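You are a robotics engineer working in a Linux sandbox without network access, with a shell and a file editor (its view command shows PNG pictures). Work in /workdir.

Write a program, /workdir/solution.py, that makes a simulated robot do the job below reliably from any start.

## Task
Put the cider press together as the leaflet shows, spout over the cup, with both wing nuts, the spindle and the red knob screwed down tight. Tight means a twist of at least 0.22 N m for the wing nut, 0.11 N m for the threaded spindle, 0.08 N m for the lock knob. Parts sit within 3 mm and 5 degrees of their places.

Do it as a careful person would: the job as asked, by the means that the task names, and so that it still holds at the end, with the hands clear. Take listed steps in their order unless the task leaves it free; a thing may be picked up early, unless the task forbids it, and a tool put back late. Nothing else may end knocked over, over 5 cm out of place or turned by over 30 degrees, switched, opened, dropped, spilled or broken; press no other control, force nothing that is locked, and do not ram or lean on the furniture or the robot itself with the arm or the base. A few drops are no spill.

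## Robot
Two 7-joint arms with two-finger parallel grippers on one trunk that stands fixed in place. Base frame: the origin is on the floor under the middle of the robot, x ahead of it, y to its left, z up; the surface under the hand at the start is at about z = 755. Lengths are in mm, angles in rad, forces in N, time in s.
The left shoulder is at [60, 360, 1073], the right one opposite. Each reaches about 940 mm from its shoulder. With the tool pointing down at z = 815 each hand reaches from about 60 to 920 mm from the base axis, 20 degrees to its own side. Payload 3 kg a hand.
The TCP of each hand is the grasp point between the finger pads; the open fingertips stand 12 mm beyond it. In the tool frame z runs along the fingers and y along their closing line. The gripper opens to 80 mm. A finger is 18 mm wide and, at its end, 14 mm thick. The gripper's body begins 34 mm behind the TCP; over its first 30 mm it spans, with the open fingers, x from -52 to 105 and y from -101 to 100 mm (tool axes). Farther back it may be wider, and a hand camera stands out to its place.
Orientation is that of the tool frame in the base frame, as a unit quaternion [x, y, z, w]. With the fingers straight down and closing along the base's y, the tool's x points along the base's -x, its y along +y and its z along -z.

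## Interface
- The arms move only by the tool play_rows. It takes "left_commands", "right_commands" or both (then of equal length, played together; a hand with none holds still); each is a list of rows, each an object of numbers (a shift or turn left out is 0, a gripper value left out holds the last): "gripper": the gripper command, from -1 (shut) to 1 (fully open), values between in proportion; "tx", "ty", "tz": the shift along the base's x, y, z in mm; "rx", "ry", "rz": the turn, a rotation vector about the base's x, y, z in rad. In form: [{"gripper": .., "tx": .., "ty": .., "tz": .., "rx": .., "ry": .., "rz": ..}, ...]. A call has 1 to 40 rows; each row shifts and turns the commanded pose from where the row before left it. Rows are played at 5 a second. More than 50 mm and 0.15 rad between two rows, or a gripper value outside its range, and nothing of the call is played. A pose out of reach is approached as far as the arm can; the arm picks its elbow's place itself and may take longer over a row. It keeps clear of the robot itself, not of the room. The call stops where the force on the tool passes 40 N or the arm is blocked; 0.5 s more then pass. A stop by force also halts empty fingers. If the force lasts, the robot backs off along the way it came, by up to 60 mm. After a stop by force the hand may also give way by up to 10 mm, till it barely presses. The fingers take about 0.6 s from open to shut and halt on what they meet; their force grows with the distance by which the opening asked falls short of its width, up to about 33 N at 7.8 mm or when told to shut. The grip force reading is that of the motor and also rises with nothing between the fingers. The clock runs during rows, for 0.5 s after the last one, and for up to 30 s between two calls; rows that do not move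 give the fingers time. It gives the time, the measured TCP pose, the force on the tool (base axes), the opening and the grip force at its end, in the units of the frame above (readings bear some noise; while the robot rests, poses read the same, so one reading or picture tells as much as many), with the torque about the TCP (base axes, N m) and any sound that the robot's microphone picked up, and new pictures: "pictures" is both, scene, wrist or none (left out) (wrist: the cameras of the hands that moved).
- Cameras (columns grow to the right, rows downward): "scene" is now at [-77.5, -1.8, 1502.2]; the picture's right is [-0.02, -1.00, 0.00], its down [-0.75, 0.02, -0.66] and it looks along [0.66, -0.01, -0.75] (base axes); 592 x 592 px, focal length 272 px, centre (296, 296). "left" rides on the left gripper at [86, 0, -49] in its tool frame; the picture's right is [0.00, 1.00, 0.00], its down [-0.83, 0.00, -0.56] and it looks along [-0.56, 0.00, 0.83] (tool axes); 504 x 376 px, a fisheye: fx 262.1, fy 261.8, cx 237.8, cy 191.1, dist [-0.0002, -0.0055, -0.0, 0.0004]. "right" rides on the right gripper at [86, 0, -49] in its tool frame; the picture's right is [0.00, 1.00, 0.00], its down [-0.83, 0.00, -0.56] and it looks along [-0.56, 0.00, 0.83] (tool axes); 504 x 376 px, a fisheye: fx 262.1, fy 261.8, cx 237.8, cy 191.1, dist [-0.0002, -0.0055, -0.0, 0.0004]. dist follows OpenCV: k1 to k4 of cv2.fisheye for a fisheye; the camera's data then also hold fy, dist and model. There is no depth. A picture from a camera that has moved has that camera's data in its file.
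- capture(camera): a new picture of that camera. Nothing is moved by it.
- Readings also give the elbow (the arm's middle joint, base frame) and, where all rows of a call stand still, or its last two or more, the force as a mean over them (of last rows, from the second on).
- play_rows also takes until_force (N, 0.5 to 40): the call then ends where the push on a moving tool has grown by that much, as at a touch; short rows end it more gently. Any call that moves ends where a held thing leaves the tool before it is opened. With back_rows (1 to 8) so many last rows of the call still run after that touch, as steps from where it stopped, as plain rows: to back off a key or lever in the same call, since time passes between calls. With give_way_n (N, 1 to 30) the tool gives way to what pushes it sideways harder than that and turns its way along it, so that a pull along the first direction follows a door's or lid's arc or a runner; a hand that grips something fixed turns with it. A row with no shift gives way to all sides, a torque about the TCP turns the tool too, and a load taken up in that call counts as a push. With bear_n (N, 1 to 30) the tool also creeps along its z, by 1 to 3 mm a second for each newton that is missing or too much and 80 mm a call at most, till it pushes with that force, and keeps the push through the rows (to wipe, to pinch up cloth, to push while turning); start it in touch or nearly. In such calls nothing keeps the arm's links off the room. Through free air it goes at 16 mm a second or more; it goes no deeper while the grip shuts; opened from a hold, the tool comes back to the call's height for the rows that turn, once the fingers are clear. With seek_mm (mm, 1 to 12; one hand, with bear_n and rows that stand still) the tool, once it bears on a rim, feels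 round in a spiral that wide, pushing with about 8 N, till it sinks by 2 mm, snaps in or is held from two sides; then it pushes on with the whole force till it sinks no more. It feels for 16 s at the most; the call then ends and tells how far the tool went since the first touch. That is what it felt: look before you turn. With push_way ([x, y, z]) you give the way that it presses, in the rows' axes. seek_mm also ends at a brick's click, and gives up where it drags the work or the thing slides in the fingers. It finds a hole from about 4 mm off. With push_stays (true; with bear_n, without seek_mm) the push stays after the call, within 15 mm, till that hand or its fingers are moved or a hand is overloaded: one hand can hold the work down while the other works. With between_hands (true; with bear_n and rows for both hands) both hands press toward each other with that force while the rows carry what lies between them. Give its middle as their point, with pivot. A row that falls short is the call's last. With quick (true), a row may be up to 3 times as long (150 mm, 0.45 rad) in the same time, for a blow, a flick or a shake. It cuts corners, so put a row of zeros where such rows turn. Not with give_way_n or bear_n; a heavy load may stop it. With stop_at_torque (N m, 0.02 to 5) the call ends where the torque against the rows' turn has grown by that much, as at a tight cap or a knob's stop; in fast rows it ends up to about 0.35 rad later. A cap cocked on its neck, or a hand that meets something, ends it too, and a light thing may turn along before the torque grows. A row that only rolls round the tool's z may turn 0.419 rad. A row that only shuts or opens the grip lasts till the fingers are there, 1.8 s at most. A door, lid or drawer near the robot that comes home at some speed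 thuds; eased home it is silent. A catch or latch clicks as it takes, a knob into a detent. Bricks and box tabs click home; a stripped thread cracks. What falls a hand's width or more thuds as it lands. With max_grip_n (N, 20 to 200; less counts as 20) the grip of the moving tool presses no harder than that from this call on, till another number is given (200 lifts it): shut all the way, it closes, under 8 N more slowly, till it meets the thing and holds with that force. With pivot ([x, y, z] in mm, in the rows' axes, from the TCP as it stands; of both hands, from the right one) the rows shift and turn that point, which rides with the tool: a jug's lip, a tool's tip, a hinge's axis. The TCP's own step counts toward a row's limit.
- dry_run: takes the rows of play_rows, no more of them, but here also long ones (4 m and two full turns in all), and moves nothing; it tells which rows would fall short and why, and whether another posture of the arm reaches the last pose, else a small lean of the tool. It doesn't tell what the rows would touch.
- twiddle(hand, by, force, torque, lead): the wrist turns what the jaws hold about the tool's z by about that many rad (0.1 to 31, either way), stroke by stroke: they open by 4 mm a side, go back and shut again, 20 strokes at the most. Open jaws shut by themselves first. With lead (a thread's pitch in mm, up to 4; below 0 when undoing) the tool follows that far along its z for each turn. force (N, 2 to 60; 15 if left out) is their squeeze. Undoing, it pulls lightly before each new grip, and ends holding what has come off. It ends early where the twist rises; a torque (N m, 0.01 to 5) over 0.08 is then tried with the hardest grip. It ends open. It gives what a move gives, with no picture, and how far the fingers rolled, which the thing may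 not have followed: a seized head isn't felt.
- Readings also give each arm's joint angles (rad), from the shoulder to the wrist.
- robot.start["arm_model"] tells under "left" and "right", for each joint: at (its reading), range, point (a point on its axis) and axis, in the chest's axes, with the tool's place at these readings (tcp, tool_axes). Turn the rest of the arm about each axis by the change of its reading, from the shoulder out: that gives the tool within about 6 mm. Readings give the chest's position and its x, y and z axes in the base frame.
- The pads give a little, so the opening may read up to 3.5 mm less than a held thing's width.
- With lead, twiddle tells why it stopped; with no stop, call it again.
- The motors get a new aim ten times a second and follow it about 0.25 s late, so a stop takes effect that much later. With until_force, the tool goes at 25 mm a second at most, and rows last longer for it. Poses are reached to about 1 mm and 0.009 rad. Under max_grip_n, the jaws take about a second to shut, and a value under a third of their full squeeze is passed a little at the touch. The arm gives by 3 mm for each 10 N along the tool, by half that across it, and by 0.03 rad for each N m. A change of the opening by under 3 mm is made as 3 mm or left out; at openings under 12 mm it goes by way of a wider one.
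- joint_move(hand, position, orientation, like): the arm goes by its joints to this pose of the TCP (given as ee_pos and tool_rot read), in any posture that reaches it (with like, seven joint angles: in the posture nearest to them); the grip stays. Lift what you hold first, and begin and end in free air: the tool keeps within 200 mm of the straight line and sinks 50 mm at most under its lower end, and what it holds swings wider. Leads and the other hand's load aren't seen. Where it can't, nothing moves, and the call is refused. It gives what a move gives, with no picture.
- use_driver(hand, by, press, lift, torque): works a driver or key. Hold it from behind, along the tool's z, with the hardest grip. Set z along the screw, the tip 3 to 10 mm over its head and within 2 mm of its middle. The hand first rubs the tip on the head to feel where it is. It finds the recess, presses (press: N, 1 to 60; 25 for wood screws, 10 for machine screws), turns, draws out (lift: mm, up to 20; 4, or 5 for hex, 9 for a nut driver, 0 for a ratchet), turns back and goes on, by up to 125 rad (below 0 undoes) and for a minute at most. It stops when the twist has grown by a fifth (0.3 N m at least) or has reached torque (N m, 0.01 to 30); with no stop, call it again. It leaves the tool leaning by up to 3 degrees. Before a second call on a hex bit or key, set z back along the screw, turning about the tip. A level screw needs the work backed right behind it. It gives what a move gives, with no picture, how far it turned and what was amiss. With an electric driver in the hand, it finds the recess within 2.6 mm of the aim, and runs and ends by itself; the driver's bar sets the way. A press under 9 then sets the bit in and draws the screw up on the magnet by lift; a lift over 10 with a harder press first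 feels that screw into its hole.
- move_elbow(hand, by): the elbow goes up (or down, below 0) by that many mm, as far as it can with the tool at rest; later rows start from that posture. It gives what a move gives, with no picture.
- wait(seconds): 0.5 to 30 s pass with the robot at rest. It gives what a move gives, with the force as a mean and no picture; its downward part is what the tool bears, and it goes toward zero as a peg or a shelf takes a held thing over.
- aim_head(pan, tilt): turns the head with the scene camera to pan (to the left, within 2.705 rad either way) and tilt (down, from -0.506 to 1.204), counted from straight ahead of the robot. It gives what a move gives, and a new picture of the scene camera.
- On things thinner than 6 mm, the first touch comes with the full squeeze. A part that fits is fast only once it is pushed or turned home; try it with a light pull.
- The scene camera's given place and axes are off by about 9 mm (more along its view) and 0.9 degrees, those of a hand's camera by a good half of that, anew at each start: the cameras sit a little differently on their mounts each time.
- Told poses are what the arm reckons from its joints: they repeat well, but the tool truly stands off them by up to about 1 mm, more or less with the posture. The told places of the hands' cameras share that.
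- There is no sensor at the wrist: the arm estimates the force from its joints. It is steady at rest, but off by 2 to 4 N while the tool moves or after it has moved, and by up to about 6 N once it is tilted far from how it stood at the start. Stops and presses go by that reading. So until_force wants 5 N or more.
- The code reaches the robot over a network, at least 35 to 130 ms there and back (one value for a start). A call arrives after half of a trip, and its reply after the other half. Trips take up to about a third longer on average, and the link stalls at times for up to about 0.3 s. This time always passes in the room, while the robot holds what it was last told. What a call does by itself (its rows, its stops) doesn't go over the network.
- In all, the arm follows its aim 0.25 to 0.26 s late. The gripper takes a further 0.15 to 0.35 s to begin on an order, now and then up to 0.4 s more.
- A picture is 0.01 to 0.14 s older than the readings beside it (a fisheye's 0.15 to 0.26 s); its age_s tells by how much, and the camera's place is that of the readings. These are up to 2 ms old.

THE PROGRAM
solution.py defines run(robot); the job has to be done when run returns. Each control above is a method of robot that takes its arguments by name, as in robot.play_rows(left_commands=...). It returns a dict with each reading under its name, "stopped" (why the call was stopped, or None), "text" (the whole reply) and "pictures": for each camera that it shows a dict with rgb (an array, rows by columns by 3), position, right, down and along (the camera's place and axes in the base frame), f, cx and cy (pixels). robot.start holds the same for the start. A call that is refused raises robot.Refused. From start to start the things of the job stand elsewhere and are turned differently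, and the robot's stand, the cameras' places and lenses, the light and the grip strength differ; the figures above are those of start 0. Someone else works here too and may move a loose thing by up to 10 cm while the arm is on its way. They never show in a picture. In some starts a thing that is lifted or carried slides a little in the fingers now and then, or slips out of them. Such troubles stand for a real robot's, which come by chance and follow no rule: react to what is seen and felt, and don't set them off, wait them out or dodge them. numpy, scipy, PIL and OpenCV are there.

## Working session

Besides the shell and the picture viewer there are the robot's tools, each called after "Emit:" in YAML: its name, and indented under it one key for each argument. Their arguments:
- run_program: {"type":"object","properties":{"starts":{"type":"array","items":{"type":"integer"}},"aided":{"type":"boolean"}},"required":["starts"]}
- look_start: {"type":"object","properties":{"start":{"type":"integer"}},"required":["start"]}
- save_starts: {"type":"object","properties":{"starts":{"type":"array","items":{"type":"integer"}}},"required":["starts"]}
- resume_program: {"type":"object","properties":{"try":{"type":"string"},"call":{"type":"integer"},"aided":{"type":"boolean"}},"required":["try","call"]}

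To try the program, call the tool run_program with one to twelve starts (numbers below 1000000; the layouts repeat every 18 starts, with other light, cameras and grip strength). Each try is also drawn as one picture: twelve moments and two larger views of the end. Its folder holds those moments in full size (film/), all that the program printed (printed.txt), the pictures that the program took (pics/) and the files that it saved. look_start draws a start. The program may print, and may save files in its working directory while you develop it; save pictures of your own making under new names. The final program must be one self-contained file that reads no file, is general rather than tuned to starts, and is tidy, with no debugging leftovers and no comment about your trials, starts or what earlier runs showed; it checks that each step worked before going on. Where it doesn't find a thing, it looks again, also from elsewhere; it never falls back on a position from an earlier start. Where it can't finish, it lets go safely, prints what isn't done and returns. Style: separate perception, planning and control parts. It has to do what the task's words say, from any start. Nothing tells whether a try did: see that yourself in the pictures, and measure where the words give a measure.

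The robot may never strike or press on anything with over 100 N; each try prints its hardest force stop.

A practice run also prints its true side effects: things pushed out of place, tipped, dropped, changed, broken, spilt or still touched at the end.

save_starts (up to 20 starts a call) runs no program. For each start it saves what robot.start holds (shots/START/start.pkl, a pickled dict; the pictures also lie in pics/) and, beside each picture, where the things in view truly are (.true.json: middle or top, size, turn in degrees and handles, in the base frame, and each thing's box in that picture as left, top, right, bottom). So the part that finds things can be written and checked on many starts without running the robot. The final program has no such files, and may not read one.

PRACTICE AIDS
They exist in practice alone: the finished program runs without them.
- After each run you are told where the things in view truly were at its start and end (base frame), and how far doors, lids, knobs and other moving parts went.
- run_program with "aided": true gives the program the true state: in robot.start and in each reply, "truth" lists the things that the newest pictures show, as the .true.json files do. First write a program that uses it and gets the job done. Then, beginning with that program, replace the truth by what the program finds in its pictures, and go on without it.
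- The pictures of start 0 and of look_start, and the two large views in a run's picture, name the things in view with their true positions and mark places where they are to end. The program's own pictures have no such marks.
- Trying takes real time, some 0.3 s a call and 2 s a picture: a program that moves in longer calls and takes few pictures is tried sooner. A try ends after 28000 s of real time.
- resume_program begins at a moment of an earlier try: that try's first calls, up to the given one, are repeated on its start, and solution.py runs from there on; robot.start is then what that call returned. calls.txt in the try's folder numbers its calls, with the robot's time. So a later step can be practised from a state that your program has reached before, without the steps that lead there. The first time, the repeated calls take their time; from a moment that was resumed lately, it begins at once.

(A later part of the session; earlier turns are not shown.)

```bash
cd /workdir; grep -n "== \|SETBACK\|GRASP" runs/038_start27/log.txt | grep -v "== aim\|misfit" | head -70 | cut -c1-190
```

```text
1:   0.0 == survey (call 0)
30:  55.2 == draw_frame (call 33)
44: 105.0 == draw_frame (call 49)
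56: 117.4 SETBACK a move was stopped: stopped in row 1 (left hand): the force on the tool passed its limit at 40 N (the readings are from after the stop); the commanded pose is now the measu
57: 117.4 == recover (call 62)
59: 119.8 == draw_frame (call 64)
74: 136.9 == fetch beam (call 81)
85: 151.9 GRASP beam right seat=True cost5.8 [0 1 0] w35.8 o50.8 out[[0.0, 0.0, 66.0]] 0.6s
94: 166.7 SETBACK a move was stopped: stopped in row 4 (right hand): the held thing left the tool; the commanded pose is now the measured one
95: 166.7 == recover (call 100)
97: 169.4 == fetch beam (call 102)
104: 177.2 GRASP beam right seat=True cost8.2 [20  0  0] w35.8 o50.8 out[[0.0, 0.0, 66.0]] 0.5s
116: 197.9 == seat beam (call 122)
119: 200.8 == peek beam (call 124)
131: 209.7 == insert beam (call 133)
139: 216.2 == fetch spindle (call 138)
147: 227.2 GRASP spindle right seat=False cost15.2 [  3. -20.  45.   0.  28.] w31.3 o42.3 out[[0.0, 0.0, 73.0]] 4.6s
164: 256.4 == lay_down spindle (call 166)
173: 269.5 == fetch spindle (call 175)
184: 283.9 GRASP spindle right seat=True cost8.5 [-90   1   0] w26.1 o41.0 out[[0.0, 0.0, 73.0]] 0.4s
195: 301.9 == seat spindle (call 200)
215: 317.9 == insert spindle (call 213)
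223: 325.1 == screw spindle (call 218)
241: 347.4 == tighten_round right spindle (call 237)
290: 427.2 == fetch wheel (call 283)
295: 436.3 GRASP wheel right seat=True cost4.4 [0 0 0] w60.7 o70.6 out[[0.0, 0.0, 62.0]] 0.8s
305: 449.7 == seat wheel (call 302)
319: 456.7 == insert wheel (call 309)
327: 462.8 == fetch knob (call 314)
338: 483.1 GRASP knob None 31.2s
339: 483.1 == drag knob (call 327)
351: 527.3 == fetch knob (call 340)
355: 534.6 GRASP knob None 9.8s
356: 534.6 == drag knob (call 346)
370: 568.4 == fetch knob (call 361)
375: 576.8 GRASP knob None 9.3s
376: 576.8 == drag knob (call 368)
390: 609.5 == fetch knob (call 383)
394: 617.0 GRASP knob None 13.5s
395: 617.0 == drag knob (call 389)
396: 617.0 GRASP knob None 63.7s
397: 617.0 SETBACK the knob cannot be grasped as it lies
398: 617.0 == recover (call 389)
400: 649.4 == fetch knob (call 391)
404: 656.0 GRASP knob None 12.9s
405: 656.0 == drag knob (call 397)
406: 656.0 GRASP knob None 63.2s
407: 656.0 SETBACK the knob cannot be grasped as it lies
408: 656.0 == recover (call 397)
410: 688.4 == fetch knob (call 399)
414: 694.9 GRASP knob None 15.1s
415: 694.9 == drag knob (call 405)
416: 694.9 GRASP knob None 68.1s
417: 694.9 SETBACK the knob cannot be grasped as it lies
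418: 694.9 == recover (call 405)
420: 727.3 == fetch knob (call 407)
424: 733.8 GRASP knob None 14.3s
425: 733.8 == drag knob (call 413)
426: 733.8 GRASP knob None 65.3s
427: 733.8 SETBACK the knob cannot be grasped as it lies
428: 733.8 == recover (call 413)
```

```bash
cd /workdir; sed -n 28,70p runs/038_start20/log.txt | cut -c1-230; sed -n 156,170p runs/038_start20/log.txt | cut -c1-250;  sed -n 300,328p runs/038_start20/log.txt | cut -c1-230; echo; sed -n 28,74p runs/038_start27/log.txt | cut -c1-250
```

```text
  54.4 [9] find nut 1 p[0, 1, 2, 3, 4, 5, 6, 7] [ 577.8 -179.5  763.5] y97.5 t90.0 c1.7 e0.61 s1.2 err[-0.2 -0.5  0.5] tilt90 5.2s
  54.4 [10] find nut 2 p[0, 1, 2, 3, 4, 5, 6, 7] [ 735.1 -212.3  775.5] y-17.3 t90.0 c1.3 e0.61 s1.2 err[ 0.1 -0.3  0.5] tilt90 3.6s
  54.4 == draw_frame (call 33)
  85.3   #34 play l -> [ 745.8  165.  1115.5] F[0.  0.4 0.1] Tz0.22 o80.0 q7=-1.28 left_mean force: [0.17, 0.43, 0.13] right_mean force: [0.7, 0.61, -1.1]
  87.5   #35 join l -> [ 729.3   62.3 1071.1] F[-0.7  1.   0.2] Tz0.06 o80.0 q7=-0.23 Q[0.469, 0.508, -0.026, 1.393, -0.145, 1.101, -0.234]
  89.7   #36 join l -> [684.2 -21.2 847.5] F[-0.9  1.1  1.6] Tz-0.1 o80.0 q7=0.80 Q[0.679, 0.737, -0.134, 1.682, -0.241, 0.45, 0.796]
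  90.8 [11] track frame p[8] [765.9 -21.1 878. ] y-0.1 t0.2 c1.4 e0.61 s0.4 err[-2.1 -1.1  1. ] tilt0 0.1s
  92.0   #39 play l [ 14.6   0.4 -37.7] -> [698.3 -20.4 810.2] F[-2.   1.4  1.4] Tz-0.11 o80.0 q7=0.79
  93.0 [12] track frame p[9] [765.7 -21.1 878. ] y-0.1 t0.6 c0.7 e0.45 s0.3 err[-2.3 -1.1  1. ] tilt0 0.1s
  94.9   #42 play l [ 11.3  -0.5 -25.1] until_force -> [709.8 -20.5 784.9] F[-1.4  2.  -0.1] Tz-0.08 o80.0 q7=0.79
  96.3   #43 play l [ 0.   0.  -5.5] until_force -> [709.9 -20.9 782.1] F[-2.6  3.4  4.8] Tz-0.16 o79.8 q7=0.79
  98.0   #44 play l -> [710.5 -20.4 781.9] F[1.  1.9 5.1] Tz0.43 o66.0 q7=0.79 left_mean force: [-0.88, 2.6, 5.24] right_mean force: [0.88, -0.06, -0.86]
 100.5   #45 play l [-41.8 -19.2   0. ] -> [676.1 -33.1 782. ] F[15.3  9.6  6. ] Tz0.78 o66.0 q7=0.89
 102.2   #46 play l -> [675.9 -33.  782. ] F[-0.4  1.6  0.9] Tz-0.22 o79.0 q7=0.89 left_mean force: [-0.46, 1.75, 1.11] right_mean force: [0.02, 0.7, -0.27]
 103.3   #47 play l [-25.6  -0.6  65.2] -> [641.8 -39.9 843.9] F[-1.1  0.3  0.2] Tz-0.05 o79.0 q7=0.88
 104.4 [13] press frame p[10] [733.6 -32.2 878.1] y1.4 t0.0 c1.4 e0.66 s0.5 err[-1.4 -1.2  1.1] tilt0 0.1s
 104.4 == draw_frame (call 49)
 105.5   #50 play l -> [642.  -39.9 843.9] F[-1.3  0.4  0.5] Tz-0.03 o79.0 q7=0.88 left_mean force: [-1.3, 0.44, 0.44] right_mean force: [0.29, -0.01, -0.8]
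 106.4   #51 join l -> [653.2 -33.8 847.3] F[-1.3  0.8  1.1] Tz-0.06 o79.0 q7=0.91 Q[0.726, 0.689, -0.141, 1.763, -0.3, 0.433, 0.908]
 107.5 [14] track frame p[11] [733.5 -32.  878. ] y1.7 t0.0 c1.4 e0.62 s0.4 err[-1.5 -1.   1. ] tilt0 0.1s
 108.7   #54 play l [ 13.4  -0.  -37.7] -> [666.1 -33.7 809.3] F[-1.4  0.5  1.3] Tz0.1 o79.0 q7=0.91
 109.8 [15] track frame p[12] [734.7 -31.7 878. ] y1.4 t0.3 c0.6 e0.52 s0.3 err[-0.3 -0.7  1. ] tilt0 0.0s
 111.6   #57 play l [ 11.1   0.7 -24.4] until_force -> [677.5 -33.6 784.7] F[-2.8  1.   0.8] Tz-0.1 o79.0 q7=0.89
 113.0   #58 play l [ 0.   0.  -5.5] until_force -> [677.5 -33.7 781.7] F[-3.   1.3  4.9] Tz-0.02 o79.0 q7=0.89
 114.7   #59 play l -> [677.6 -33.3 781.8] F[-1.3  1.6  4.2] Tz-0.48 o65.9 q7=0.89 left_mean force: [-1.52, 0.49, 4.64] right_mean force: [-0.12, -0.14, -0.51]
 115.8   #60 play l [-10.7  -9.1   0. ] -> [675.7 -34.5 781.8] F[16.7  9.4  3.6] Tz0.22 o65.9 q7=0.92
 117.7   #61 play l -> [675.5 -34.6 781.8] F[-1.9  1.1  1.5] Tz0.07 o79.0 q7=0.92 left_mean force: [-1.9, 0.81, 1.53] right_mean force: [-0.28, 0.14, -0.45]
 118.8   #62 play l [-24.   -0.9  65.8] -> [642.9 -42.9 845.2] F[-1.   0.4  0.2] Tz0.01 o79.0 q7=0.93
 119.9 [16] press frame p[13] [731.8 -33.1 877.9] y2.2 t0.0 c1.3 e0.65 s0.5 err[-1.2 -1.1  0.9] tilt0 0.1s
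 119.9 == draw_frame (call 64)
 121.0   #65 play l -> [642.9 -43.2 845.2] F[-1.4  0.3  0.6] Tz-0.04 o79.0 q7=0.93 left_mean force: [-1.37, 0.27, 0.53] right_mean force: [-0.13, 0.12, -0.23]
 121.9   #66 join l -> [650.8 -35.8 847.2] F[-1.7  0.   0.9] Tz-0.13 o79.0 q7=0.92 Q[0.742, 0.689, -0.152, 1.766, -0.29, 0.431, 0.923]
 123.0 [17] track frame p[14] [731.4 -33.1 878. ] y2.4 t0.1 c1.4 e0.61 s0.4 err[-1.6 -1.1  1. ] tilt0 0.1s
 124.2   #69 play l [ 13.2   0.2 -37.2] -> [664.6 -35.4 810.5] F[-1.8  0.8  1.6] Tz-0.19 o79.0 q7=0.92
 125.2 [18] track frame p[15] [731.4 -32.5 878.1] y2.1 t0.1 c0.7 e0.50 s0.3 err[-1.6 -0.5  1.1] tilt0 0.1s
 127.1   #72 play l [ 10.3   1.4 -25.6] until_force -> [674.3 -34.6 785. ] F[-1.1  0.9  1.9] Tz0.1 o79.0 q7=0.91
 128.5   #73 play l [ 0.   0.  -5.5] until_force -> [674.7 -34.7 781.7] F[-2.1  1.2  6.8] Tz0.12 o79.0 q7=0.91
 130.2   #74 play l -> [674.8 -34.7 781.8] F[-3.6  2.4  7.8] Tz-0.15 o65.9 q7=0.91 left_mean force: [-1.99, -0.11, 6.94] right_mean force: [-0.14, 0.84, -0.52]
 131.4   #75 play l [-8.9 -8.6  0. ] -> [674.4 -34.9 781.8] F[12.1  7.1  2.2] Tz-0.13 o65.9 q7=0.92
 132.8   #76 play l -> [674.2 -34.9 781.8] F[-1.5  0.9  1.7] Tz0.17 o79.0 q7=0.92 left_mean force: [-1.31, 0.74, 1.76] right_mean force: [0.0, 0.82, -0.98]
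 134.0   #77 play l [-24.5  -1.   65.6] -> [640.3 -43.2 844. ] F[-0.1 -0.1  0.2] Tz0.18 o79.0 q7=0.95
 135.1 [19] press frame p[16] [731.2 -33.4 877.8] y2.3 t0.0 c1.1 e0.65 s0.5 err[-1.8 -1.4  0.8] tilt0 0.1s
 135.1 == fetch beam (call 79)
 231.4 [46] track spindle p[33] [764.8 -32.3 993. ] y-27.6 t1.0 c1.9 e0.81 s0.4 err[ 0.8 -0.3  2. ] tilt0 0.2s
 231.4    misfit 1.2 mm 1.0 deg
 231.4 == screw spindle (call 153)
 233.1   #154 play r -> [ 725.6  -34.4 1057.8] F[-2.8 -0.7 -1.3] Tz0.11 o36.2 q7=-2.12 left_mean force: [-0.42, 0.59, -0.11] right_mean force: [-2.8, -0.64, -1.32]
 234.8   #155 join r -> [ 754.   -44.2 1104.9] F[-1.2 -1.2 -0.1] Tz0.19 o36.2 q7=-1.47 Q[0.48, 0.431, -0.002, 1.55, -0.557, 0.74, -1.471]
 236.5   #156 join r -> [ 748.   -40.9 1145.5] F[-1.3 -0.9 -0.4] Tz0.15 o36.2 q7=-0.81 Q[0.49, 0.485, 0.014, 1.304, -0.372, 1.075, -0.812]
 239.1   #157 join r -> [ 764.5  -33.8 1041.8] F[-0.8 -0.2 -1.3] Tz0.0 o36.2 q7=0.49 Q[0.429, 0.89, 0.007, 0.789, -0.002, 1.461, 0.49]
 240.2 [47] press frame p[34] [730.5 -32.1 877.5] y2.4 t0.0 c1.7 e0.62 s0.8 err[-2.5 -0.1  0.5] tilt0 0.2s
 241.3   #160 play r [-0.4  1.1 -0.3] -> [ 764.4  -32.4 1040.5] F[-0.7 -0.1 -0.8] Tz0.02 o36.2 q7=0.49
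 242.4 [48] press frame p[35] [730.5 -32.1 877.5] y2.5 t0.0 c1.6 e0.62 s0.7 err[-2.5 -0.1  0.5] tilt0 0.2s
 243.5   #163 play r [-0.5  0.2  0.7] -> [ 764.4  -31.6 1041.1] F[-0.8  0.5 -1.8] Tz0.0 o36.2 q7=0.49
 244.7   #164 play r R [  0.   0. -46.] -> [ 764.1  -31.9 1041.5] F[ 1.   0.6 -1.1] Tz0.03 o36.2 q7=1.28
 247.8   #165 play r R [  0.    0.  263.6] -> [ 764.1  -32.3 1041.5] F[ 1.9  0.  -0.7] Tz0.02 o36.2 q7=-3.19
 249.4   #166 play r [  0.   0. -24.] until_force -> [ 763.6  -32.  1017.4] F[ 0.2  0.2 -1.1] Tz0.04 o36.2 q7=-3.17
 249.4 == tighten_round right spindle (call 166)
 415.8 [78] press frame p[53] [731.5 -33.  877.6] y1.8 t0.0 c1.1 e0.64 s0.1 err[-1.5 -1.   0.6] tilt0 0.1s
 415.8 [79] track wheel p[53] [ 765.2  -33.  1016.1] y95.4 t0.0 c1.6 e0.86 s0.4 err[0.2 0.  0.1] tilt0 0.0s
 415.8    aim [  0.1   0.1 -11.9] [-0.3 -1.8 -0. ] held [-18.8  -0.   13.6] [ 89.9  -0.6 -43.7]
 417.0   #281 play r [ 0.1  0.1 -3.9] R [-0.3 -1.8 -0. ] -> [ 761.1  -32.5 1062.2] F[-1.9  0.8  0.8] Tz0.03 o28.6 q7=-1.24
 417.0 == aim knob (call 281)
 418.1 [80] held knob p[54] [ 764.6  -33.  1054.5] y140.8 t0.9 c0.7 e0.53 s0.8 err[-0.4  0.  -0.5] tilt4 0.1s
 418.1 [81] press frame p[54] [731.2 -32.8 877.7] y1.7 t0.1 c1.2 e0.63 s0.1 err[-1.8 -0.8  0.7] tilt0 0.1s
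 418.1 [82] track wheel p[54] [ 765.   -32.8 1016.2] y95.3 t0.1 c1.6 e0.85 s0.4 err[0.  0.2 0.2] tilt0 0.0s
 418.1    aim [ 0.3  0.3 -8.9] [-0.3 -0.8 -0. ] held [-18.6   0.1  13.1] [ 90.5  -0.6 -42.5]
 418.1 == insert knob (call 283)
 420.0   #284 play r [  0.    0.  -13.9] until_force -> [ 760.6  -31.3 1052.1] F[-2.3 -1.   0.7] Tz0.29 o28.4 q7=-1.22 stopped in row 1 (right hand): the force on the tool changed by as much as was asked; the commanded pose now li
 421.2   #285 play r -> [ 761.4  -32.5 1052.3] F[-2.2 -0.8 -0.1] Tz0.25 o45.4 q7=-1.22 left_mean force: [-0.2, 1.13, -0.12] right_mean force: [-2.4, -0.65, 0.1]
 422.4   #286 play r [-45.2  19.9  24.2] -> [ 716.7  -13.  1076.3] F[-1.7 -1.8 -0.3] Tz0.24 o45.4 q7=-1.20
 423.4 == misfit knob (call 288)
 423.4 [83] press frame p[55] [731.4 -33.1 877.6] y2.0 t0.0 c1.0 e0.63 s0.4 err[-1.6 -1.1  0.6] tilt0 0.2s
 423.4 [84] track knob p[55] [ 765.7  -32.2 1044.8] y140.2 t0.7 c1.8 e0.72 s0.8 err[ 0.7 -0.2 -0.2] tilt0 0.1s
 423.4    misfit 1.2 mm 0.7 deg
 423.4 == screw knob (call 288)
 423.4 SETBACK the knob is out of reach for screwing
 423.4 == recover (call 288)
 426.2   #290 play r -> [ 715.6  -12.6 1076.3] F[-1.9 -1.7  0.3] Tz0.2 o45.4 q7=-1.20 left_mean force: [-0.16, 1.39, -0.3] right_mean force: [-1.91, -1.71, 0.3]
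 427.6   #291 join r -> [ 715.8  -63.  1097.1] F[-2.3 -0.7 -0.3] Tz0.25 o45.4 q7=-0.95 Q[0.661, 0.384, -0.098, 1.651, -0.995, 0.988, -0.946]
 428.8   #292 join r -> [ 699.6  -93.2 1110.3] F[-0.2  1.2 -0.6] Tz-0.03 o45.4 q7=-0.69 Q[0.536, 0.339, -0.012, 1.607, -0.667, 1.112, -0.693]
 430.0   #293 join r -> [ 676.9 -103.6 1094.4] F[-0.2 -0.6 -0.3] Tz0.15 o45.4 q7=-0.40 Q[0.473, 0.318, -0.003, 1.613, -0.33, 1.164, -0.401]
 431.3   #294 join r -> [ 654.8  -96.6 1093. ] F[ 0.2  0.9 -0.6] Tz0.12 o45.4 q7=-0.09 Q[0.358, 0.304, 0.07, 1.609, -0.023, 1.23, -0.091]
 435.1   #297 join r -> [ 725.2  -65.1 1106.9] F[-0.8 -1.3 -0.8] Tz0.04 o45.4 q7=-1.34 Q[0.375, 0.459, 0.082, 1.388, -0.141, 1.127, -1.34]
 437.6   #298 join r -> [ 784.2  -33.  1121.5] F[-1.5 -0.6 -0.6] Tz0.13 o45.4 q7=-2.60 Q[0.415, 0.616, 0.063, 1.162, -0.239, 1.031, -2.595]
 441.4   #301 join r -> [ 764.8 -160.5 1092.3] F[ 1.  -0.7  0. ] Tz0.03 o45.4 q7=-1.28 Q[0.25, 0.627, 0.042, 1.11, -0.03, 1.405, -1.279]
 442.5 [85] press frame p[56, 57, 58] [731.2 -32.4 877.3] y2.2 t0.0 c1.5 e0.59 s0.8 err[-1.8 -0.4  0.3] tilt0 0.5s

  55.2 [9] find nut 1 p[0, 1, 2, 3, 4, 5, 6, 7] [ 620.3 -119.7  764.8] y-170.9 t87.0 c1.6 e0.66 s1.2 err[ 1.3  0.3 -0.2] tilt93 4.1s
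  55.2 [10] find nut 2 p[0, 1, 2, 3, 4, 5, 6, 7] [ 580.6 -277.9  763.5] y115.9 t90.0 c0.5 e0.55 s1.2 err[0.6 0.1 0.5] tilt90 4.0s
  55.2 == draw_frame (call 33)
  86.0   #34 play l -> [ 746.9  164.9 1115.8] F[-2.1 -1.1  1.7] Tz-0.39 o80.1 q7=-1.28 left_mean force: [-2.07, -1.11, 1.69] right_mean force: [0.6, 0.11, 2.09]
  88.3   #35 join l -> [ 730.    61.  1071.2] F[-0.9  0.1 -1. ] Tz-0.18 o80.1 q7=-0.24 Q[0.463, 0.517, -0.016, 1.377, -0.148, 1.115, -0.236]
  90.5   #36 join l -> [684.7 -19.2 846.8] F[-1.4 -0.4  0.4] Tz0.02 o80.1 q7=0.80 Q[0.665, 0.733, -0.122, 1.688, -0.255, 0.442, 0.803]
  91.5 [11] track frame p[8] [766.7 -19.6 877.8] y0.1 t0.0 c1.3 e0.65 s0.4 err[-1.3  0.4  0.8] tilt0 0.1s
  92.7   #39 play l [ 14.6  -0.2 -37.6] -> [699.4 -19.7 809.9] F[-0.8 -0.2  0.7] Tz-0.05 o80.1 q7=0.79
  93.7 [12] track frame p[9] [766.9 -19.9 877.7] y0.1 t0.0 c0.5 e0.52 s0.3 err[-1.1  0.1  0.7] tilt0 0.1s
  95.5   #42 play l [ 10.6  -0.4 -25.4] until_force -> [709.7 -20.6 785. ] F[-1.1 -1.5  1.5] Tz0.13 o80.1 q7=0.80
  96.9   #43 play l [ 0.   0.  -5.5] until_force -> [710.  -21.3 781.5] F[-3.8 -1.1  4.8] Tz-0.04 o79.7 q7=0.80
  98.6   #44 play l -> [710.1 -20.6 781.6] F[-0.6  0.   4.1] Tz-0.38 o66.0 q7=0.80 left_mean force: [-1.11, -0.77, 4.92] right_mean force: [0.19, -0.27, 0.66]
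 101.2   #45 play l [-41.8 -19.2   0. ] -> [677.  -32.3 781.7] F[16.5  7.   2.4] Tz0.03 o66.0 q7=0.90
 102.7   #46 play l -> [676.7 -32.3 781.7] F[-1.5 -0.3  0.1] Tz-0.34 o79.1 q7=0.90 left_mean force: [-1.37, -0.37, 0.29] right_mean force: [1.32, 1.28, 1.62]
 103.9   #47 play l [-24.8  -0.8  65.5] -> [642.5 -40.1 843.7] F[-1.6 -0.7  0.3] Tz-0.08 o79.1 q7=0.89
 105.0 [13] press frame p[10] [734.1 -30.1 877.7] y2.0 t0.0 c1.1 e0.69 s0.4 err[-0.9 -0.1  0.7] tilt0 0.1s
 105.0 == draw_frame (call 49)
 106.1   #50 play l -> [642.6 -40.3 843.8] F[-1.1 -0.4  0.6] Tz-0.11 o79.1 q7=0.89 left_mean force: [-1.05, -0.43, 0.55] right_mean force: [1.55, 0.55, 2.22]
 106.9   #51 join l -> [652.7 -34.4 847.6] F[ 0.5 -3.1 -0.5] Tz0.03 o79.1 q7=0.93 Q[0.721, 0.688, -0.134, 1.761, -0.309, 0.436, 0.929]
 108.0 [14] track frame p[11] [734.1 -29.8 877.7] y2.2 t0.0 c1.4 e0.64 s0.4 err[-0.9  0.2  0.7] tilt0 0.1s
 109.1   #54 play l [ 13.7   0.8 -37.6] -> [667.2 -32.6 810.6] F[-0.6 -1.3  1.3] Tz-0.04 o79.1 q7=0.92
 110.2 [15] track frame p[12] [732.7 -30.  877.8] y2.2 t0.4 c0.6 e0.50 s0.3 err[-2.3  0.   0.8] tilt0 0.1s
 112.0   #57 play l [  9.1   0.1 -25.3] until_force -> [675.9 -32.3 784.5] F[-2.1  0.7  1.2] Tz0.01 o79.1 q7=0.93
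 113.3   #58 play l [ 0.   0.  -5.5] until_force -> [675.7 -32.9 781.5] F[-2.2 -0.7  4.5] Tz-0.02 o78.9 q7=0.93
 114.5   #59 play l -> [675.6 -32.5 781.6] F[-1.7 -0.1  6.5] Tz0.46 o66.0 q7=0.93 left_mean force: [-2.83, 0.0, 6.14] right_mean force: [-0.07, -0.29, 1.35]
 115.1   #60 play l [-10.3  -9.7   0. ] -> [675.6 -32.5 781.5] F[ 0.6 -1.   0.8] Tz0.38 o66.0 q7=0.93 stops so far: 1, the hardest at 40 N stopped in row 1 (left hand): the force on the tool passed its limit at 40 N (the readings are from after the s
 116.3   #61 play l -> [675.6 -32.4 781.5] F[ 0.2 -0.7  1.8] Tz-0.02 o78.9 q7=0.93 left_mean force: [-0.13, -0.36, 1.19] right_mean force: [0.2, 0.08, 0.8] stops so far: 1, the hardest at 40 N
 117.4   #62 play l [-24.5  -1.   65.6] -> [650.6 -33.  846.9] F[0.6 1.2 1. ] Tz-0.32 o78.9 q7=0.94 stops so far: 1, the hardest at 40 N
 117.4 SETBACK a move was stopped: stopped in row 1 (left hand): the force on the tool passed its limit at 40 N (the readings are from after the stop); the commanded pose is now the measured one
 117.4 == recover (call 62)
 119.8   #64 play l -> [650.9 -33.1 847. ] F[-0.3  1.4  1.1] Tz-0.33 o78.9 q7=0.94 left_mean force: [-0.32, 1.4, 1.08] right_mean force: [-0.24, 0.53, 0.32] stops so far: 1, the hardest at 40 N
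 119.8 == draw_frame (call 64)
 120.7   #65 play l -> [650.8 -33.1 847. ] F[-0.3  1.4  1.1] Tz-0.33 o78.9 q7=0.94 left_mean force: [-0.33, 1.41, 1.07] right_mean force: [-0.26, 0.53, 0.34] stops so far: 1, the hardest at 40 N
 121.5   #66 join l -> [652.5 -33.7 847.4] F[-1.   0.5  0.3] Tz-0.2 o78.9 q7=0.93 Q[0.726, 0.688, -0.141, 1.765, -0.3, 0.435, 0.925] stops so far: 1, the hardest at 40 N
 122.5 [16] track frame p[13] [734.2 -30.1 877.5] y2.3 t0.1 c1.2 e0.63 s0.4 err[-0.8 -0.1  0.5] tilt0 0.1s
 123.8   #69 play l [ 14.5   0.4 -37.2] -> [667.4 -32.6 809.9] F[-2.5 -0.1  1.6] Tz-0.07 o78.9 q7=0.92 stops so far: 1, the hardest at 40 N
 124.9 [17] track frame p[14] [732.7 -29.9 877.7] y2.2 t0.4 c0.6 e0.51 s0.3 err[-2.3  0.1  0.7] tilt0 0.1s
 126.8   #72 play l [  9.1   0.2 -25.1] until_force -> [675.7 -32.8 785. ] F[-1.3 -2.1  0.1] Tz0.01 o78.9 q7=0.92 stops so far: 1, the hardest at 40 N
 128.2   #73 play l [ 0.   0.  -5.5] until_force -> [676.  -33.6 781.5] F[-2.6 -1.1  4. ] Tz-0.02 o78.9 q7=0.93 stops so far: 1, the hardest at 40 N
 129.3   #74 play l -> [675.5 -32.3 781.5] F[-5.7  1.   1.7] Tz-0.34 o66.0 q7=0.92 left_mean force: [-3.31, -1.46, 4.84] right_mean force: [0.14, -0.31, 0.28] stops so far: 2, the hardest at 40 N stopped in row 1 (left hand): the force on the tool pa
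 130.2   #75 play l [0.  0.  1.5] -> [676.  -32.4 781.7] F[-1.   0.4  0. ] Tz-0.1 o66.1 q7=0.93 stops so far: 2, the hardest at 40 N stopped in row 1 (left hand): the held thing left the tool; the commanded pose is now the measured one
 131.9   #76 play l -> [676.  -32.4 781.6] F[-1.6  0.6  0.5] Tz-0.06 o66.0 q7=0.93 left_mean force: [-1.61, 0.61, 0.26] right_mean force: [-0.04, -0.13, 0.44] stops so far: 2, the hardest at 40 N
 133.0   #77 play l [ -9.7 -10.2   0. ] -> [672.3 -36.4 782.2] F[10.3  5.9  2.1] Tz0.65 o66.0 q7=0.96 stops so far: 2, the hardest at 40 N
 134.6   #78 play l -> [672.2 -36.5 782.2] F[-0.5 -2.   2.1] Tz-0.09 o78.9 q7=0.96 left_mean force: [-0.48, -1.64, 2.11] right_mean force: [0.79, 0.11, -0.08] stops so far: 2, the hardest at 40 N
 135.8   #79 play l [-24.8  -1.7  65.5] -> [641.7 -43.3 847.7] F[-1.1 -2.2  1. ] Tz0.17 o78.9 q7=0.96 stops so far: 2, the hardest at 40 N
 136.9 [18] press frame p[15] [730.  -32.3 877.6] y3.5 t0.0 c1.2 e0.63 s0.5 err[-1.   0.7  0.6] tilt0 0.1s
 136.9 == fetch beam (call 81)
```

```bash
cd /workdir; cat src/d2_grasp.py | sed -n 1,384p
```

```text
# ======================================================================================
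# Planning: grasps, and where and how a held part is set down
# ======================================================================================

APPROACH, HOVER, RETREAT = 70.0, 24.0, 55.0
TIGHT_PLAY = 5.5
FLATTEST = -0.45  # the upward share of the way that the fingers point


@dataclass
class Grasp:
    """A way to take a part; grasps with the same `style` hold it alike."""
    tool: np.ndarray
    held: np.ndarray  # the part's pose in the tool frame once the fingers have shut
    width: float
    opening: float
    cost: float
    style: tuple
    lay: np.ndarray  # the part's attitude for laying it down again
    posture: np.ndarray = None  # at the beginning of the approach
    way_out: list = None


@dataclass
class Setting:
    """A way to set a held part down."""
    part: np.ndarray
    posture: np.ndarray  # while the part hovers over its place
    cost: float


@dataclass
class Stance:
    """One arm as it stands, with its room when a part is in it and when that is gone."""
    side: str
    posture: np.ndarray
    room: Room
    emptied: Room


def pinched(shape, in_tool, opening, depth=11.5):
    """The points of a shape that lie between the pads, in the tool frame."""
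    points = carry(in_tool, shape.cloud)
    x, y, z = points.T
    return points[(abs(x) < 9) & (abs(y) < opening / 2) & (z > -6) & (z < depth)]


def width_of(points):
    return np.ptp(points[:, 1]) if len(points) else 0.0


def crowding(room, tools, opening):
    """The cost of the room that is left round the fingers and round the hand, at the worst of these poses."""
    cost = 0
    for tool in tools:
        fingers, hand = room.hand_gaps(tool, opening)
        if fingers < 1.0 or hand < 4 or room.tip_gap(tool, opening) < 0:
            return np.inf
        cost = max(cost, 5 / fingers + 20 / hand)
    return cost


def off_the_floor(room, tool, opening):
    return moved(tool, max(0.3 - room.tip_gap(tool, opening), 0) * Z)


def proper_grasps(room, name, pose, slants=(0,), asides=(0,), play=TIGHT_PLAY):
    """The grasps that the part's grip allows as it lies, tipped by slants (degrees) and off centre by asides (mm)."""
    grip, shape, up = GRIPS[kind_of(name)], shape_of(name), pose[2, :3]
    level = wrapped(np.arctan2(up[1], up[0]) + np.pi / 2 - np.arctan2(grip.closing[1], grip.closing[0]), np.pi)
    level = np.clip(level, -grip.give * DEG, grip.give * DEG) if norm(up[:2]) > 0.1 else 0.0
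    leans, opening = range(-grip.most_lean, grip.most_lean + 1, 10), grip.width + grip.play
    for spin, lean, flip, slant, aside in itertools.product(grip.spins, leans, (0, 1), slants, asides):
        pads = pose @ turn(Z, spin * DEG + level) @ tool_pose(grip.contact, -Z, grip.closing)
        pads = pads @ turn(Y, lean * DEG) @ turn(Z, flip * np.pi) @ shift(aside)
        tool = pads @ turn(X, slant * DEG) @ shift(0, 0, -grip.inset)
        if abs(pads[2, 1]) > 0.2 or tool[2, 2] > (FLATTEST if pads[2, 3] > room.floor + 42 else FLATTEST - 0.1):
            continue
        raised = off_the_floor(room, tool, grip.width + play)
        rise = raised[2, 3] - tool[2, 3]
        held = inverse(moved(pads, rise * Z) @ shift(0, 0, -grip.inset)) @ pose
        firm, edge, beyond = (width_of(pinched(shape, held, opening, depth)) for depth in (9, 11.5, 14))
        if abs(edge - grip.width) < 3.5 and beyond - edge < 0.8 and rise < 6:
            cost = 3 * (edge - firm > 1.5) + 0.3 * rise + 6 * abs(tool[2, 1]) + 3 * (1 + tool[2, 2])
            style = (lean, flip, spin if kind_of(name) == "pan" else 0)
            yield Grasp(raised, held, edge, opening, cost + 0.8 * abs(lean) / grip.most_lean, style, pose)


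def slanted_grasps(room, name, pose):
    for play in (TIGHT_PLAY, GRIPS[kind_of(name)].play):
        yield from proper_grasps(room, name, pose, (10, -10, 18, -18), play=play)


def off_centre_grasps(room, name, pose):
    return proper_grasps(room, name, pose, (0, 10, -10, 20, -20), (4, -4))


def any_grasps(room, name, pose, daring=False, leans=(0, 15, -15, 30, -30, 45, -45)):
    """Pinches from above for a part in whatever attitude it lies; `daring` adds shallow and doubtful ones."""
    most_doubt, depths = (1.2, (28, 7, 3)) if daring else (0, (28,))
    shape = shape_of(name)
    cloud = carry(pose, shape.points)
    along = pose[:3, 2] if abs(pose[2, 2]) < 0.9 else pose[:3, 0]
    yaws = np.arctan2(along[1], along[0]) + np.arange(36) * 10 * DEG
    aside = np.array([0, 0.15, -0.15, 0.4, -0.4, 0.65, -0.65, 0.9, -0.9]) * shape.radius
    for yaw, offset, lean, slant, depth in itertools.product(yaws, aside, leans, (0, 12, -12), depths):
        middle = cloud.mean(0) + offset * heading(yaw)
        heights = cloud[abs((cloud - middle) @ heading(yaw)) < 9, 2]
        if not len(heights):
            continue
        tool = shift(*middle[:2], max(heights.mean(), heights.max() - depth)) @ turn(Z, yaw) @ DOWN
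        tool = tool @ turn(X, slant * DEG) @ turn(Y, lean * DEG) @ shift(0, 0, -4)
        points = pinched(shape, inverse(tool) @ pose, 4 * shape.radius)
        width = width_of(points)
        if not 2 < width < WIDE_OPEN - TIGHT_PLAY or wobble(points) > most_doubt:
            continue
        opening = min(width + 11, WIDE_OPEN)
        tool = off_the_floor(room, tool @ shift(0, points[:, 1].min() + width / 2), width + TIGHT_PLAY)
        held = inverse(tool) @ pose
        points = pinched(shape, held, opening, 10)
        if abs(width_of(points) - width) < 1.5:
            narrowest = min(width_of(pinched(shape, shift(*by) @ held, opening, 10)) for by in (4 * X, -4 * X, 1.5 * Z))
            doubt = wobble(points) + 0.3 * max(width - 0.8 - narrowest, 0)
            cost = 0.15 * abs(offset) + 0.04 * abs(lean) + 0.15 * abs(slant) + 0.1 * abs(width - 12) + 7 / depth
            if narrowest > 2 and doubt <= most_doubt:
                yield Grasp(tool, held, width, opening, cost + 10 * doubt, (yaw, offset, lean, slant, depth), pose)


def upset(room, name, pose):
    """Whether a part has to be turned over before it can be taken for its seat."""
    return tilt_of(pose) > 128 * DEG or not any(proper_grasps(room, name, pose))


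def righting_grasps(room, name, pose, daring=False):
    """Pinches with which an upset part can be turned about the closing axis, to lie better when it is let go."""
    shape, leans = shape_of(name), (20, -20, 30, -30, 45, -45, 60, -60)
    for grasp in any_grasps(room, name, pose, daring, leans) if upset(room, name, pose) else ():
        if not np.isfinite(crowding(room, [grasp.tool], grasp.width + TIGHT_PLAY)):
            continue
        for angle in np.array([75, -75, 90, -90, 105, -105]) * DEG:
            tool = grasp.tool @ turn(Y, angle)
            if tool[2, 2] > FLATTEST:
                continue
            lay = standing_on(shape, tool @ grasp.held, room.floor + BOARD_THICK)
            rest = at_rest(shape, lay)
            fall = (carry(lay, shape.middle) - carry(rest, shape.middle))[2]
            if fall < 80 and (tilt_of(rest) < tilt_of(pose) - 30 * DEG or not upset(room, name, rest)):
                lay = rest if abs(tilt_of(rest) - tilt_of(lay)) < 8 * DEG else lay
                yield replace(grasp, lay=lay, cost=grasp.cost + 0.15 * fall, style=(*grasp.style, angle))


def standing_on(shape, pose, height):
    return moved(pose, (height - carry(pose, shape.hull)[:, 2].min()) * Z)


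def at_rest(shape, pose):
    """The pose in which a part comes to lie that is let go on level ground."""
    middle, across = carry(pose, shape.middle), np.cross(Z, unit(pose[:3, 2] * (1, 1, 0) + 1e-6 * X))
    toppled = shift(*middle) @ turn(across, resting_tilt(shape, pose) - tilt_of(pose)) @ shift(*-middle) @ pose
    return standing_on(shape, toppled, carry(pose, shape.hull)[:, 2].min())


def wobble(points):
    """How much pads that shut on these points would narrow their grip by turning them a little."""
    x, y, z = points.T
    turned = [np.ptp(y + 0.12 * way) for way in (x, -x)] + [np.ptp(y + 0.12 * way) + 0.9 for way in (z, -z)]
    return max(np.ptp(y) - 0.1 - min(turned), 0)


def rubbing(room, points, way):
    """How much a part's points come near other things while it makes a series of shifts."""
    starts = np.cumsum([np.zeros(3), *way], axis=0)
    passed = [start + share * step for start, step in zip(starts, way)
              for share in np.linspace(0, 1, int(norm(step) / 4) + 1)]
    gaps = room.tree.query(np.concatenate([points[::3] + by for by in passed]), distance_upper_bound=3)[0]
    return (gaps < 2.2).sum() / len(points[::3])


def ways_out(room, name, pose):
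    """Shifts that take a part from its place into free air, those that rub least on other things first."""
    points = carry(pose, shape_of(name).cloud)
    lift = np.clip(room.floor + 85 - points[:, 2].min(), 55, 90)
    ways = [[lift * Z], [lift * pose[:3, 2] * np.sign(pose[2, 2]), 20 * Z]][:1 + (abs(pose[2, 2]) > 0.8)]
    ways += [[8 * Z, length * heading(yaw), lift * Z] for length in (20, 50) for yaw in np.arange(12) * 30 * DEG]
    return sorted(ways, key=lambda way: rubbing(room, points, way) + 0.001 * norm(way).sum() + 0.03 * len(way))[:4]


def clear_way_out(room, posture, tool, opening, ways):
    """The first of the ways along which the arm can go from a grasp; or None."""
    for way in ways:
        q, pose = posture, tool
        for step in way:
            passed = [moved(pose, share * step) for share in (0.3, 0.6, 1)]
            pose = passed[-1]
            q = room.arm.follow(q, pose) if np.isfinite(crowding(room, passed, opening)) else None
            if q is None or room.arm_gap(q) < 10:
                break
        else:
            return way
    return None


def best_grasp(stance, grasps, ways, onward_cost, bound=np.inf):
    """The cheapest grasp under `bound`, counting what it costs to go on with it; or None."""
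    room, arm = stance.room, stance.room.arm
    grasps = [g for g in grasps if any(np.isfinite(crowding(room, [g.tool], opening))
                                       for opening in (g.opening, g.width + TIGHT_PLAY))]
    postures, strains = arm.postures([grasp.tool @ shift(0, 0, -APPROACH) for grasp in grasps], stance.posture)
    costs = strains + [grasp.cost for grasp in grasps]
    best, onward = None, {}
    for k in np.argsort(costs):
        grasp = grasps[k]
        if costs[k] + onward.get(grasp.style, 0) + 1.0 >= bound:
            continue
        passed = [grasp.tool @ shift(0, 0, -back) for back in (0, 9, 20, 45, APPROACH)]
        cost, opening = min((costs[k] + cramp + crowding(room, passed, opening), opening)
                            for opening, cramp in ((grasp.opening, 0), (grasp.width + TIGHT_PLAY, 0.7)))
        down = arm.follow(postures[k], grasp.tool) if cost < bound else None
        if down is None or min(room.arm_gap(postures[k]), room.arm_gap(down)) < 10:
            continue
        way = clear_way_out(stance.emptied, down, grasp.tool, grasp.width, ways)
        if way is None:
            continue
        if grasp.style not in onward:
            onward[grasp.style] = onward_cost(grasp)
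        cost += onward[grasp.style] + 0.5 * arm.strain(down) + 3 * (way is not ways[0])
        if cost < bound:
            best, bound = replace(grasp, opening=opening, cost=cost, posture=postures[k], way_out=way), cost
    return best


def seat_of(name, things):
    """The pose in which a part is let go, before any thread draws it down."""
    seat = SEATS[name]
    return things[seat.host] @ shift(*seat.place) @ shift(0, 0, seat.travel)


def seat_poses(name, things):
    return [seat_of(name, things) @ turn(Z, yaw) for yaw in np.arange(0, 6.28, SEATS[name].period or 15 * DEG)]


def best_setting(room, poses, in_tool, opening, rise, posture=None):
    """The cheapest way to lower a held part into one of the poses from `rise` above it; or None."""
    arm = room.arm
    tools = [off_the_floor(room, pose @ inverse(in_tool), opening) for pose in poses]
    postures, costs = arm.postures([moved(tool, rise * Z) for tool in tools], posture)
    costs += [4 * max(-tool[2, 0], 0) for tool in tools]  # a low camera sees little of the place
    costs += [0.5 * (tool @ in_tool - pose)[2, 3] for tool, pose in zip(tools, poses)]  # the part would fall this far
    best = None
    for k in np.argsort(costs):
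        tool, bound = tools[k], best.cost if best else np.inf
        if costs[k] + 0.5 >= bound:
            break
        passed = [moved(tool, up * Z) for up in (0, rise / 2, rise)] + [tool @ shift(0, 0, -RETREAT)]
        cost = costs[k] + crowding(room, passed, opening)
        down = arm.follow(postures[k], tool) if cost < bound else None
        away = None if down is None else arm.follow(down, passed[-1])
        if away is not None and min(room.arm_gap(q) for q in (postures[k], down, away)) > 10:
            best = Setting(poses[k], postures[k], cost)
    return best


def resting_poses(room, name, attitude, board, shoulders, count=6):
    """Poses for a part in an attitude on free spots of the board that both arms reach well, in rows by heading."""
    shape, taken = shape_of(name), cKDTree(room.cloud[:, :2])
    spots = carry(board, [(x, y, 0) for x in range(-100, 101, 20) for y in range(-360, 361, 20)])
    stretch = np.max([norm(spots - shoulder) for shoulder in shoulders], axis=0)
    costs, rows = 0.1 * stretch + 60 * (norm(spots - room.arm.shoulder) > 850), []
    for yaw in np.arange(8) * 45 * DEG:
        turned = turn(Z, yaw) @ attitude
        turned = standing_on(shape, moved(turned, -carry(turned, shape.middle)), 0)
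        outline = carry(turned, shape.cloud[::len(shape.cloud) // 40])
        free = taken.query((spots[:, None] + outline)[..., :2], distance_upper_bound=56)[0].min(1)
        inside = (BOARD_HALF - abs(carry(inverse(board), spots[:, None] + outline)[..., :2])).min((1, 2))
        best = np.argsort(costs - np.minimum(free, 55) - 0.3 * np.minimum(inside, 35) + 200 * (free < 10))[:count]
        rows.append([moved(turned, spot) for spot in spots[best]])
    return np.array(rows)


def seating_tool(tool, held, seat, period):
    """The tool pose that puts a held part on its seat, turning it as little as may be."""
    part = tool @ held
    yaw = yaw_of(inverse(seat) @ aligning(part[:3, 2], seat[:3, 2]) @ part)
    return seat @ turn(Z, yaw - wrapped(yaw, period) if period else yaw) @ inverse(held)


def untried(grasps, failed):
    """The grasps that are unlike all of the tool poses that have failed."""
    return [grasp for grasp in grasps if not any(
        norm((grasp.tool - tool)[:3, 3]) < 5 and abs(grasp.tool[:3, 1] @ tool[:3, 1]) > np.cos(8 * DEG)
        and angle_between(grasp.tool[:3, 2], tool[:3, 2]) < 15 * DEG for tool in failed)]


# Kinds of grasps in the order in which they are tried, each with whether it is to seat the part.
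DIRECT = ((proper_grasps, True),)
USUAL = (*DIRECT, (slanted_grasps, True), (righting_grasps, False), (proper_grasps, False), (any_grasps, False),
         (off_centre_grasps, True), (off_centre_grasps, False))
DARING = ((partial(righting_grasps, daring=True), False), (partial(any_grasps, daring=True), False))


def choose_grasp(name, things, stances, failed, kinds):
    """The best stance and grasp for a part, and whether that will seat it or only shift it to a free spot."""
    pose, shoulders = things[name], [stance.room.arm.shoulder for stance in stances]
    ways, spots = ways_out(stances[0].emptied, name, pose), {}

    def onward_cost(stance, for_seat, grasp):
        if for_seat:
            places, rise = seat_poses(name, things), SEATS[name].lead_in + HOVER
        else:
            key = (stance.side, *grasp.lay[:3, :3].round(2).flat)
            if key not in spots:
                spots[key] = resting_poses(stance.emptied, name, grasp.lay, things["board"], shoulders)
            places, rise = np.concatenate(spots[key]), HOVER
        setting = best_setting(stance.emptied, places, grasp.held, grasp.opening, rise)
        return setting.cost if setting else np.inf

    for grasps_of, for_seat in kinds:
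        best = None
        for stance in (stance for stance in stances if norm(pose[:3, 3] - stance.room.arm.shoulder) < 1080):
            grasp = best_grasp(stance, untried(grasps_of(stance.room, name, pose), failed), ways,
                               partial(onward_cost, stance, for_seat), best[1].cost if best else np.inf)
            best = (stance, grasp, for_seat) if grasp else best
        if best:
            return best
    return None


@dataclass
class Drag:
    """A way to draw a low part out of a corner, with a fingertip on its top."""
    tool: np.ndarray
    opening: float
    way: np.ndarray
    posture: np.ndarray  # at the beginning of the approach
    cost: float


def drag_ways(room, points):
    """Level shifts that take a part's points away from tall things, with their costs, cheapest first."""
    tall = cKDTree(room.cloud[room.cloud[:, 2] > room.floor + 45, :2])
    ways = np.array([length * heading(yaw) for length in (20, 35, 55) for yaw in np.arange(24) * 15 * DEG])
    here, there = (np.minimum(tall.query((points.mean(0) + by)[..., :2])[0], 70) for by in (0, ways))
    costs = 0.3 * (here - there) + [20 * rubbing(room, points, [way]) + 5 * (room.floor_gap(points + way).min() < -2)
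                                    for way in ways]
    return [(ways[k], costs[k]) for k in np.argsort(costs) if there[k] > here + 5]


def touching_poses(room, point):
    """Poses of the open hand that put a fingertip on a point, with their costs."""
    tips = box_outlines(hand_boxes(WIDE_OPEN)[:2])
    for yaw, lean, slant in itertools.product(range(0, 360, 10), range(-42, 43, 7), (8, 16, 24, 32, 39)):
        for side in (1, -1):
            tool = turn(Z, yaw * DEG) @ DOWN @ turn(X, side * slant * DEG) @ turn(Y, lean * DEG)
            corners = carry(tool, tips)
            tool = moved(tool, point - corners[corners[:, 2] < corners[:, 2].min() + 0.1].mean(0))
            cost = 8 * (1 + tool[2, 2]) + crowding(room, [tool], WIDE_OPEN)
            if np.isfinite(cost):
                yield tool, cost


def plan_drag(stance, name, pose):
    """The cheapest drag for a part that no grasp can reach; or None."""
    room, arm, points = stance.emptied, stance.room.arm, carry(pose, shape_of(name).cloud)
    best, ways = None, drag_ways(room, points)
    if not ways or points[:, 2].min() > room.floor + 2 * BOARD_THICK:
        return None
    touches = list(touching_poses(room, points[points[:, 2] > points[:, 2].max() - 0.7].mean(0)))
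    postures, costs = arm.postures([tool @ shift(0, 0, -APPROACH) for tool, _ in touches], stance.posture)
    costs += [cost for _, cost in touches]
    for k in np.argsort(costs)[:min(np.isfinite(costs).sum(), 150)]:
        tool = touches[k][0]
        down, back = arm.follow(postures[k], tool), -APPROACH * tool[:3, 2]
        if down is None or not clear_way_out(room, down, tool, WIDE_OPEN, [[0.1 * Z, back]]):
            continue
        for way, way_cost in ways:
            if best and costs[k] + way_cost >= best.cost:
                break
            if clear_way_out(room, down, tool, WIDE_OPEN, [[way, 5 * Z, back]]):
                best = Drag(tool, WIDE_OPEN, way, postures[k], costs[k] + way_cost)
    return best
```

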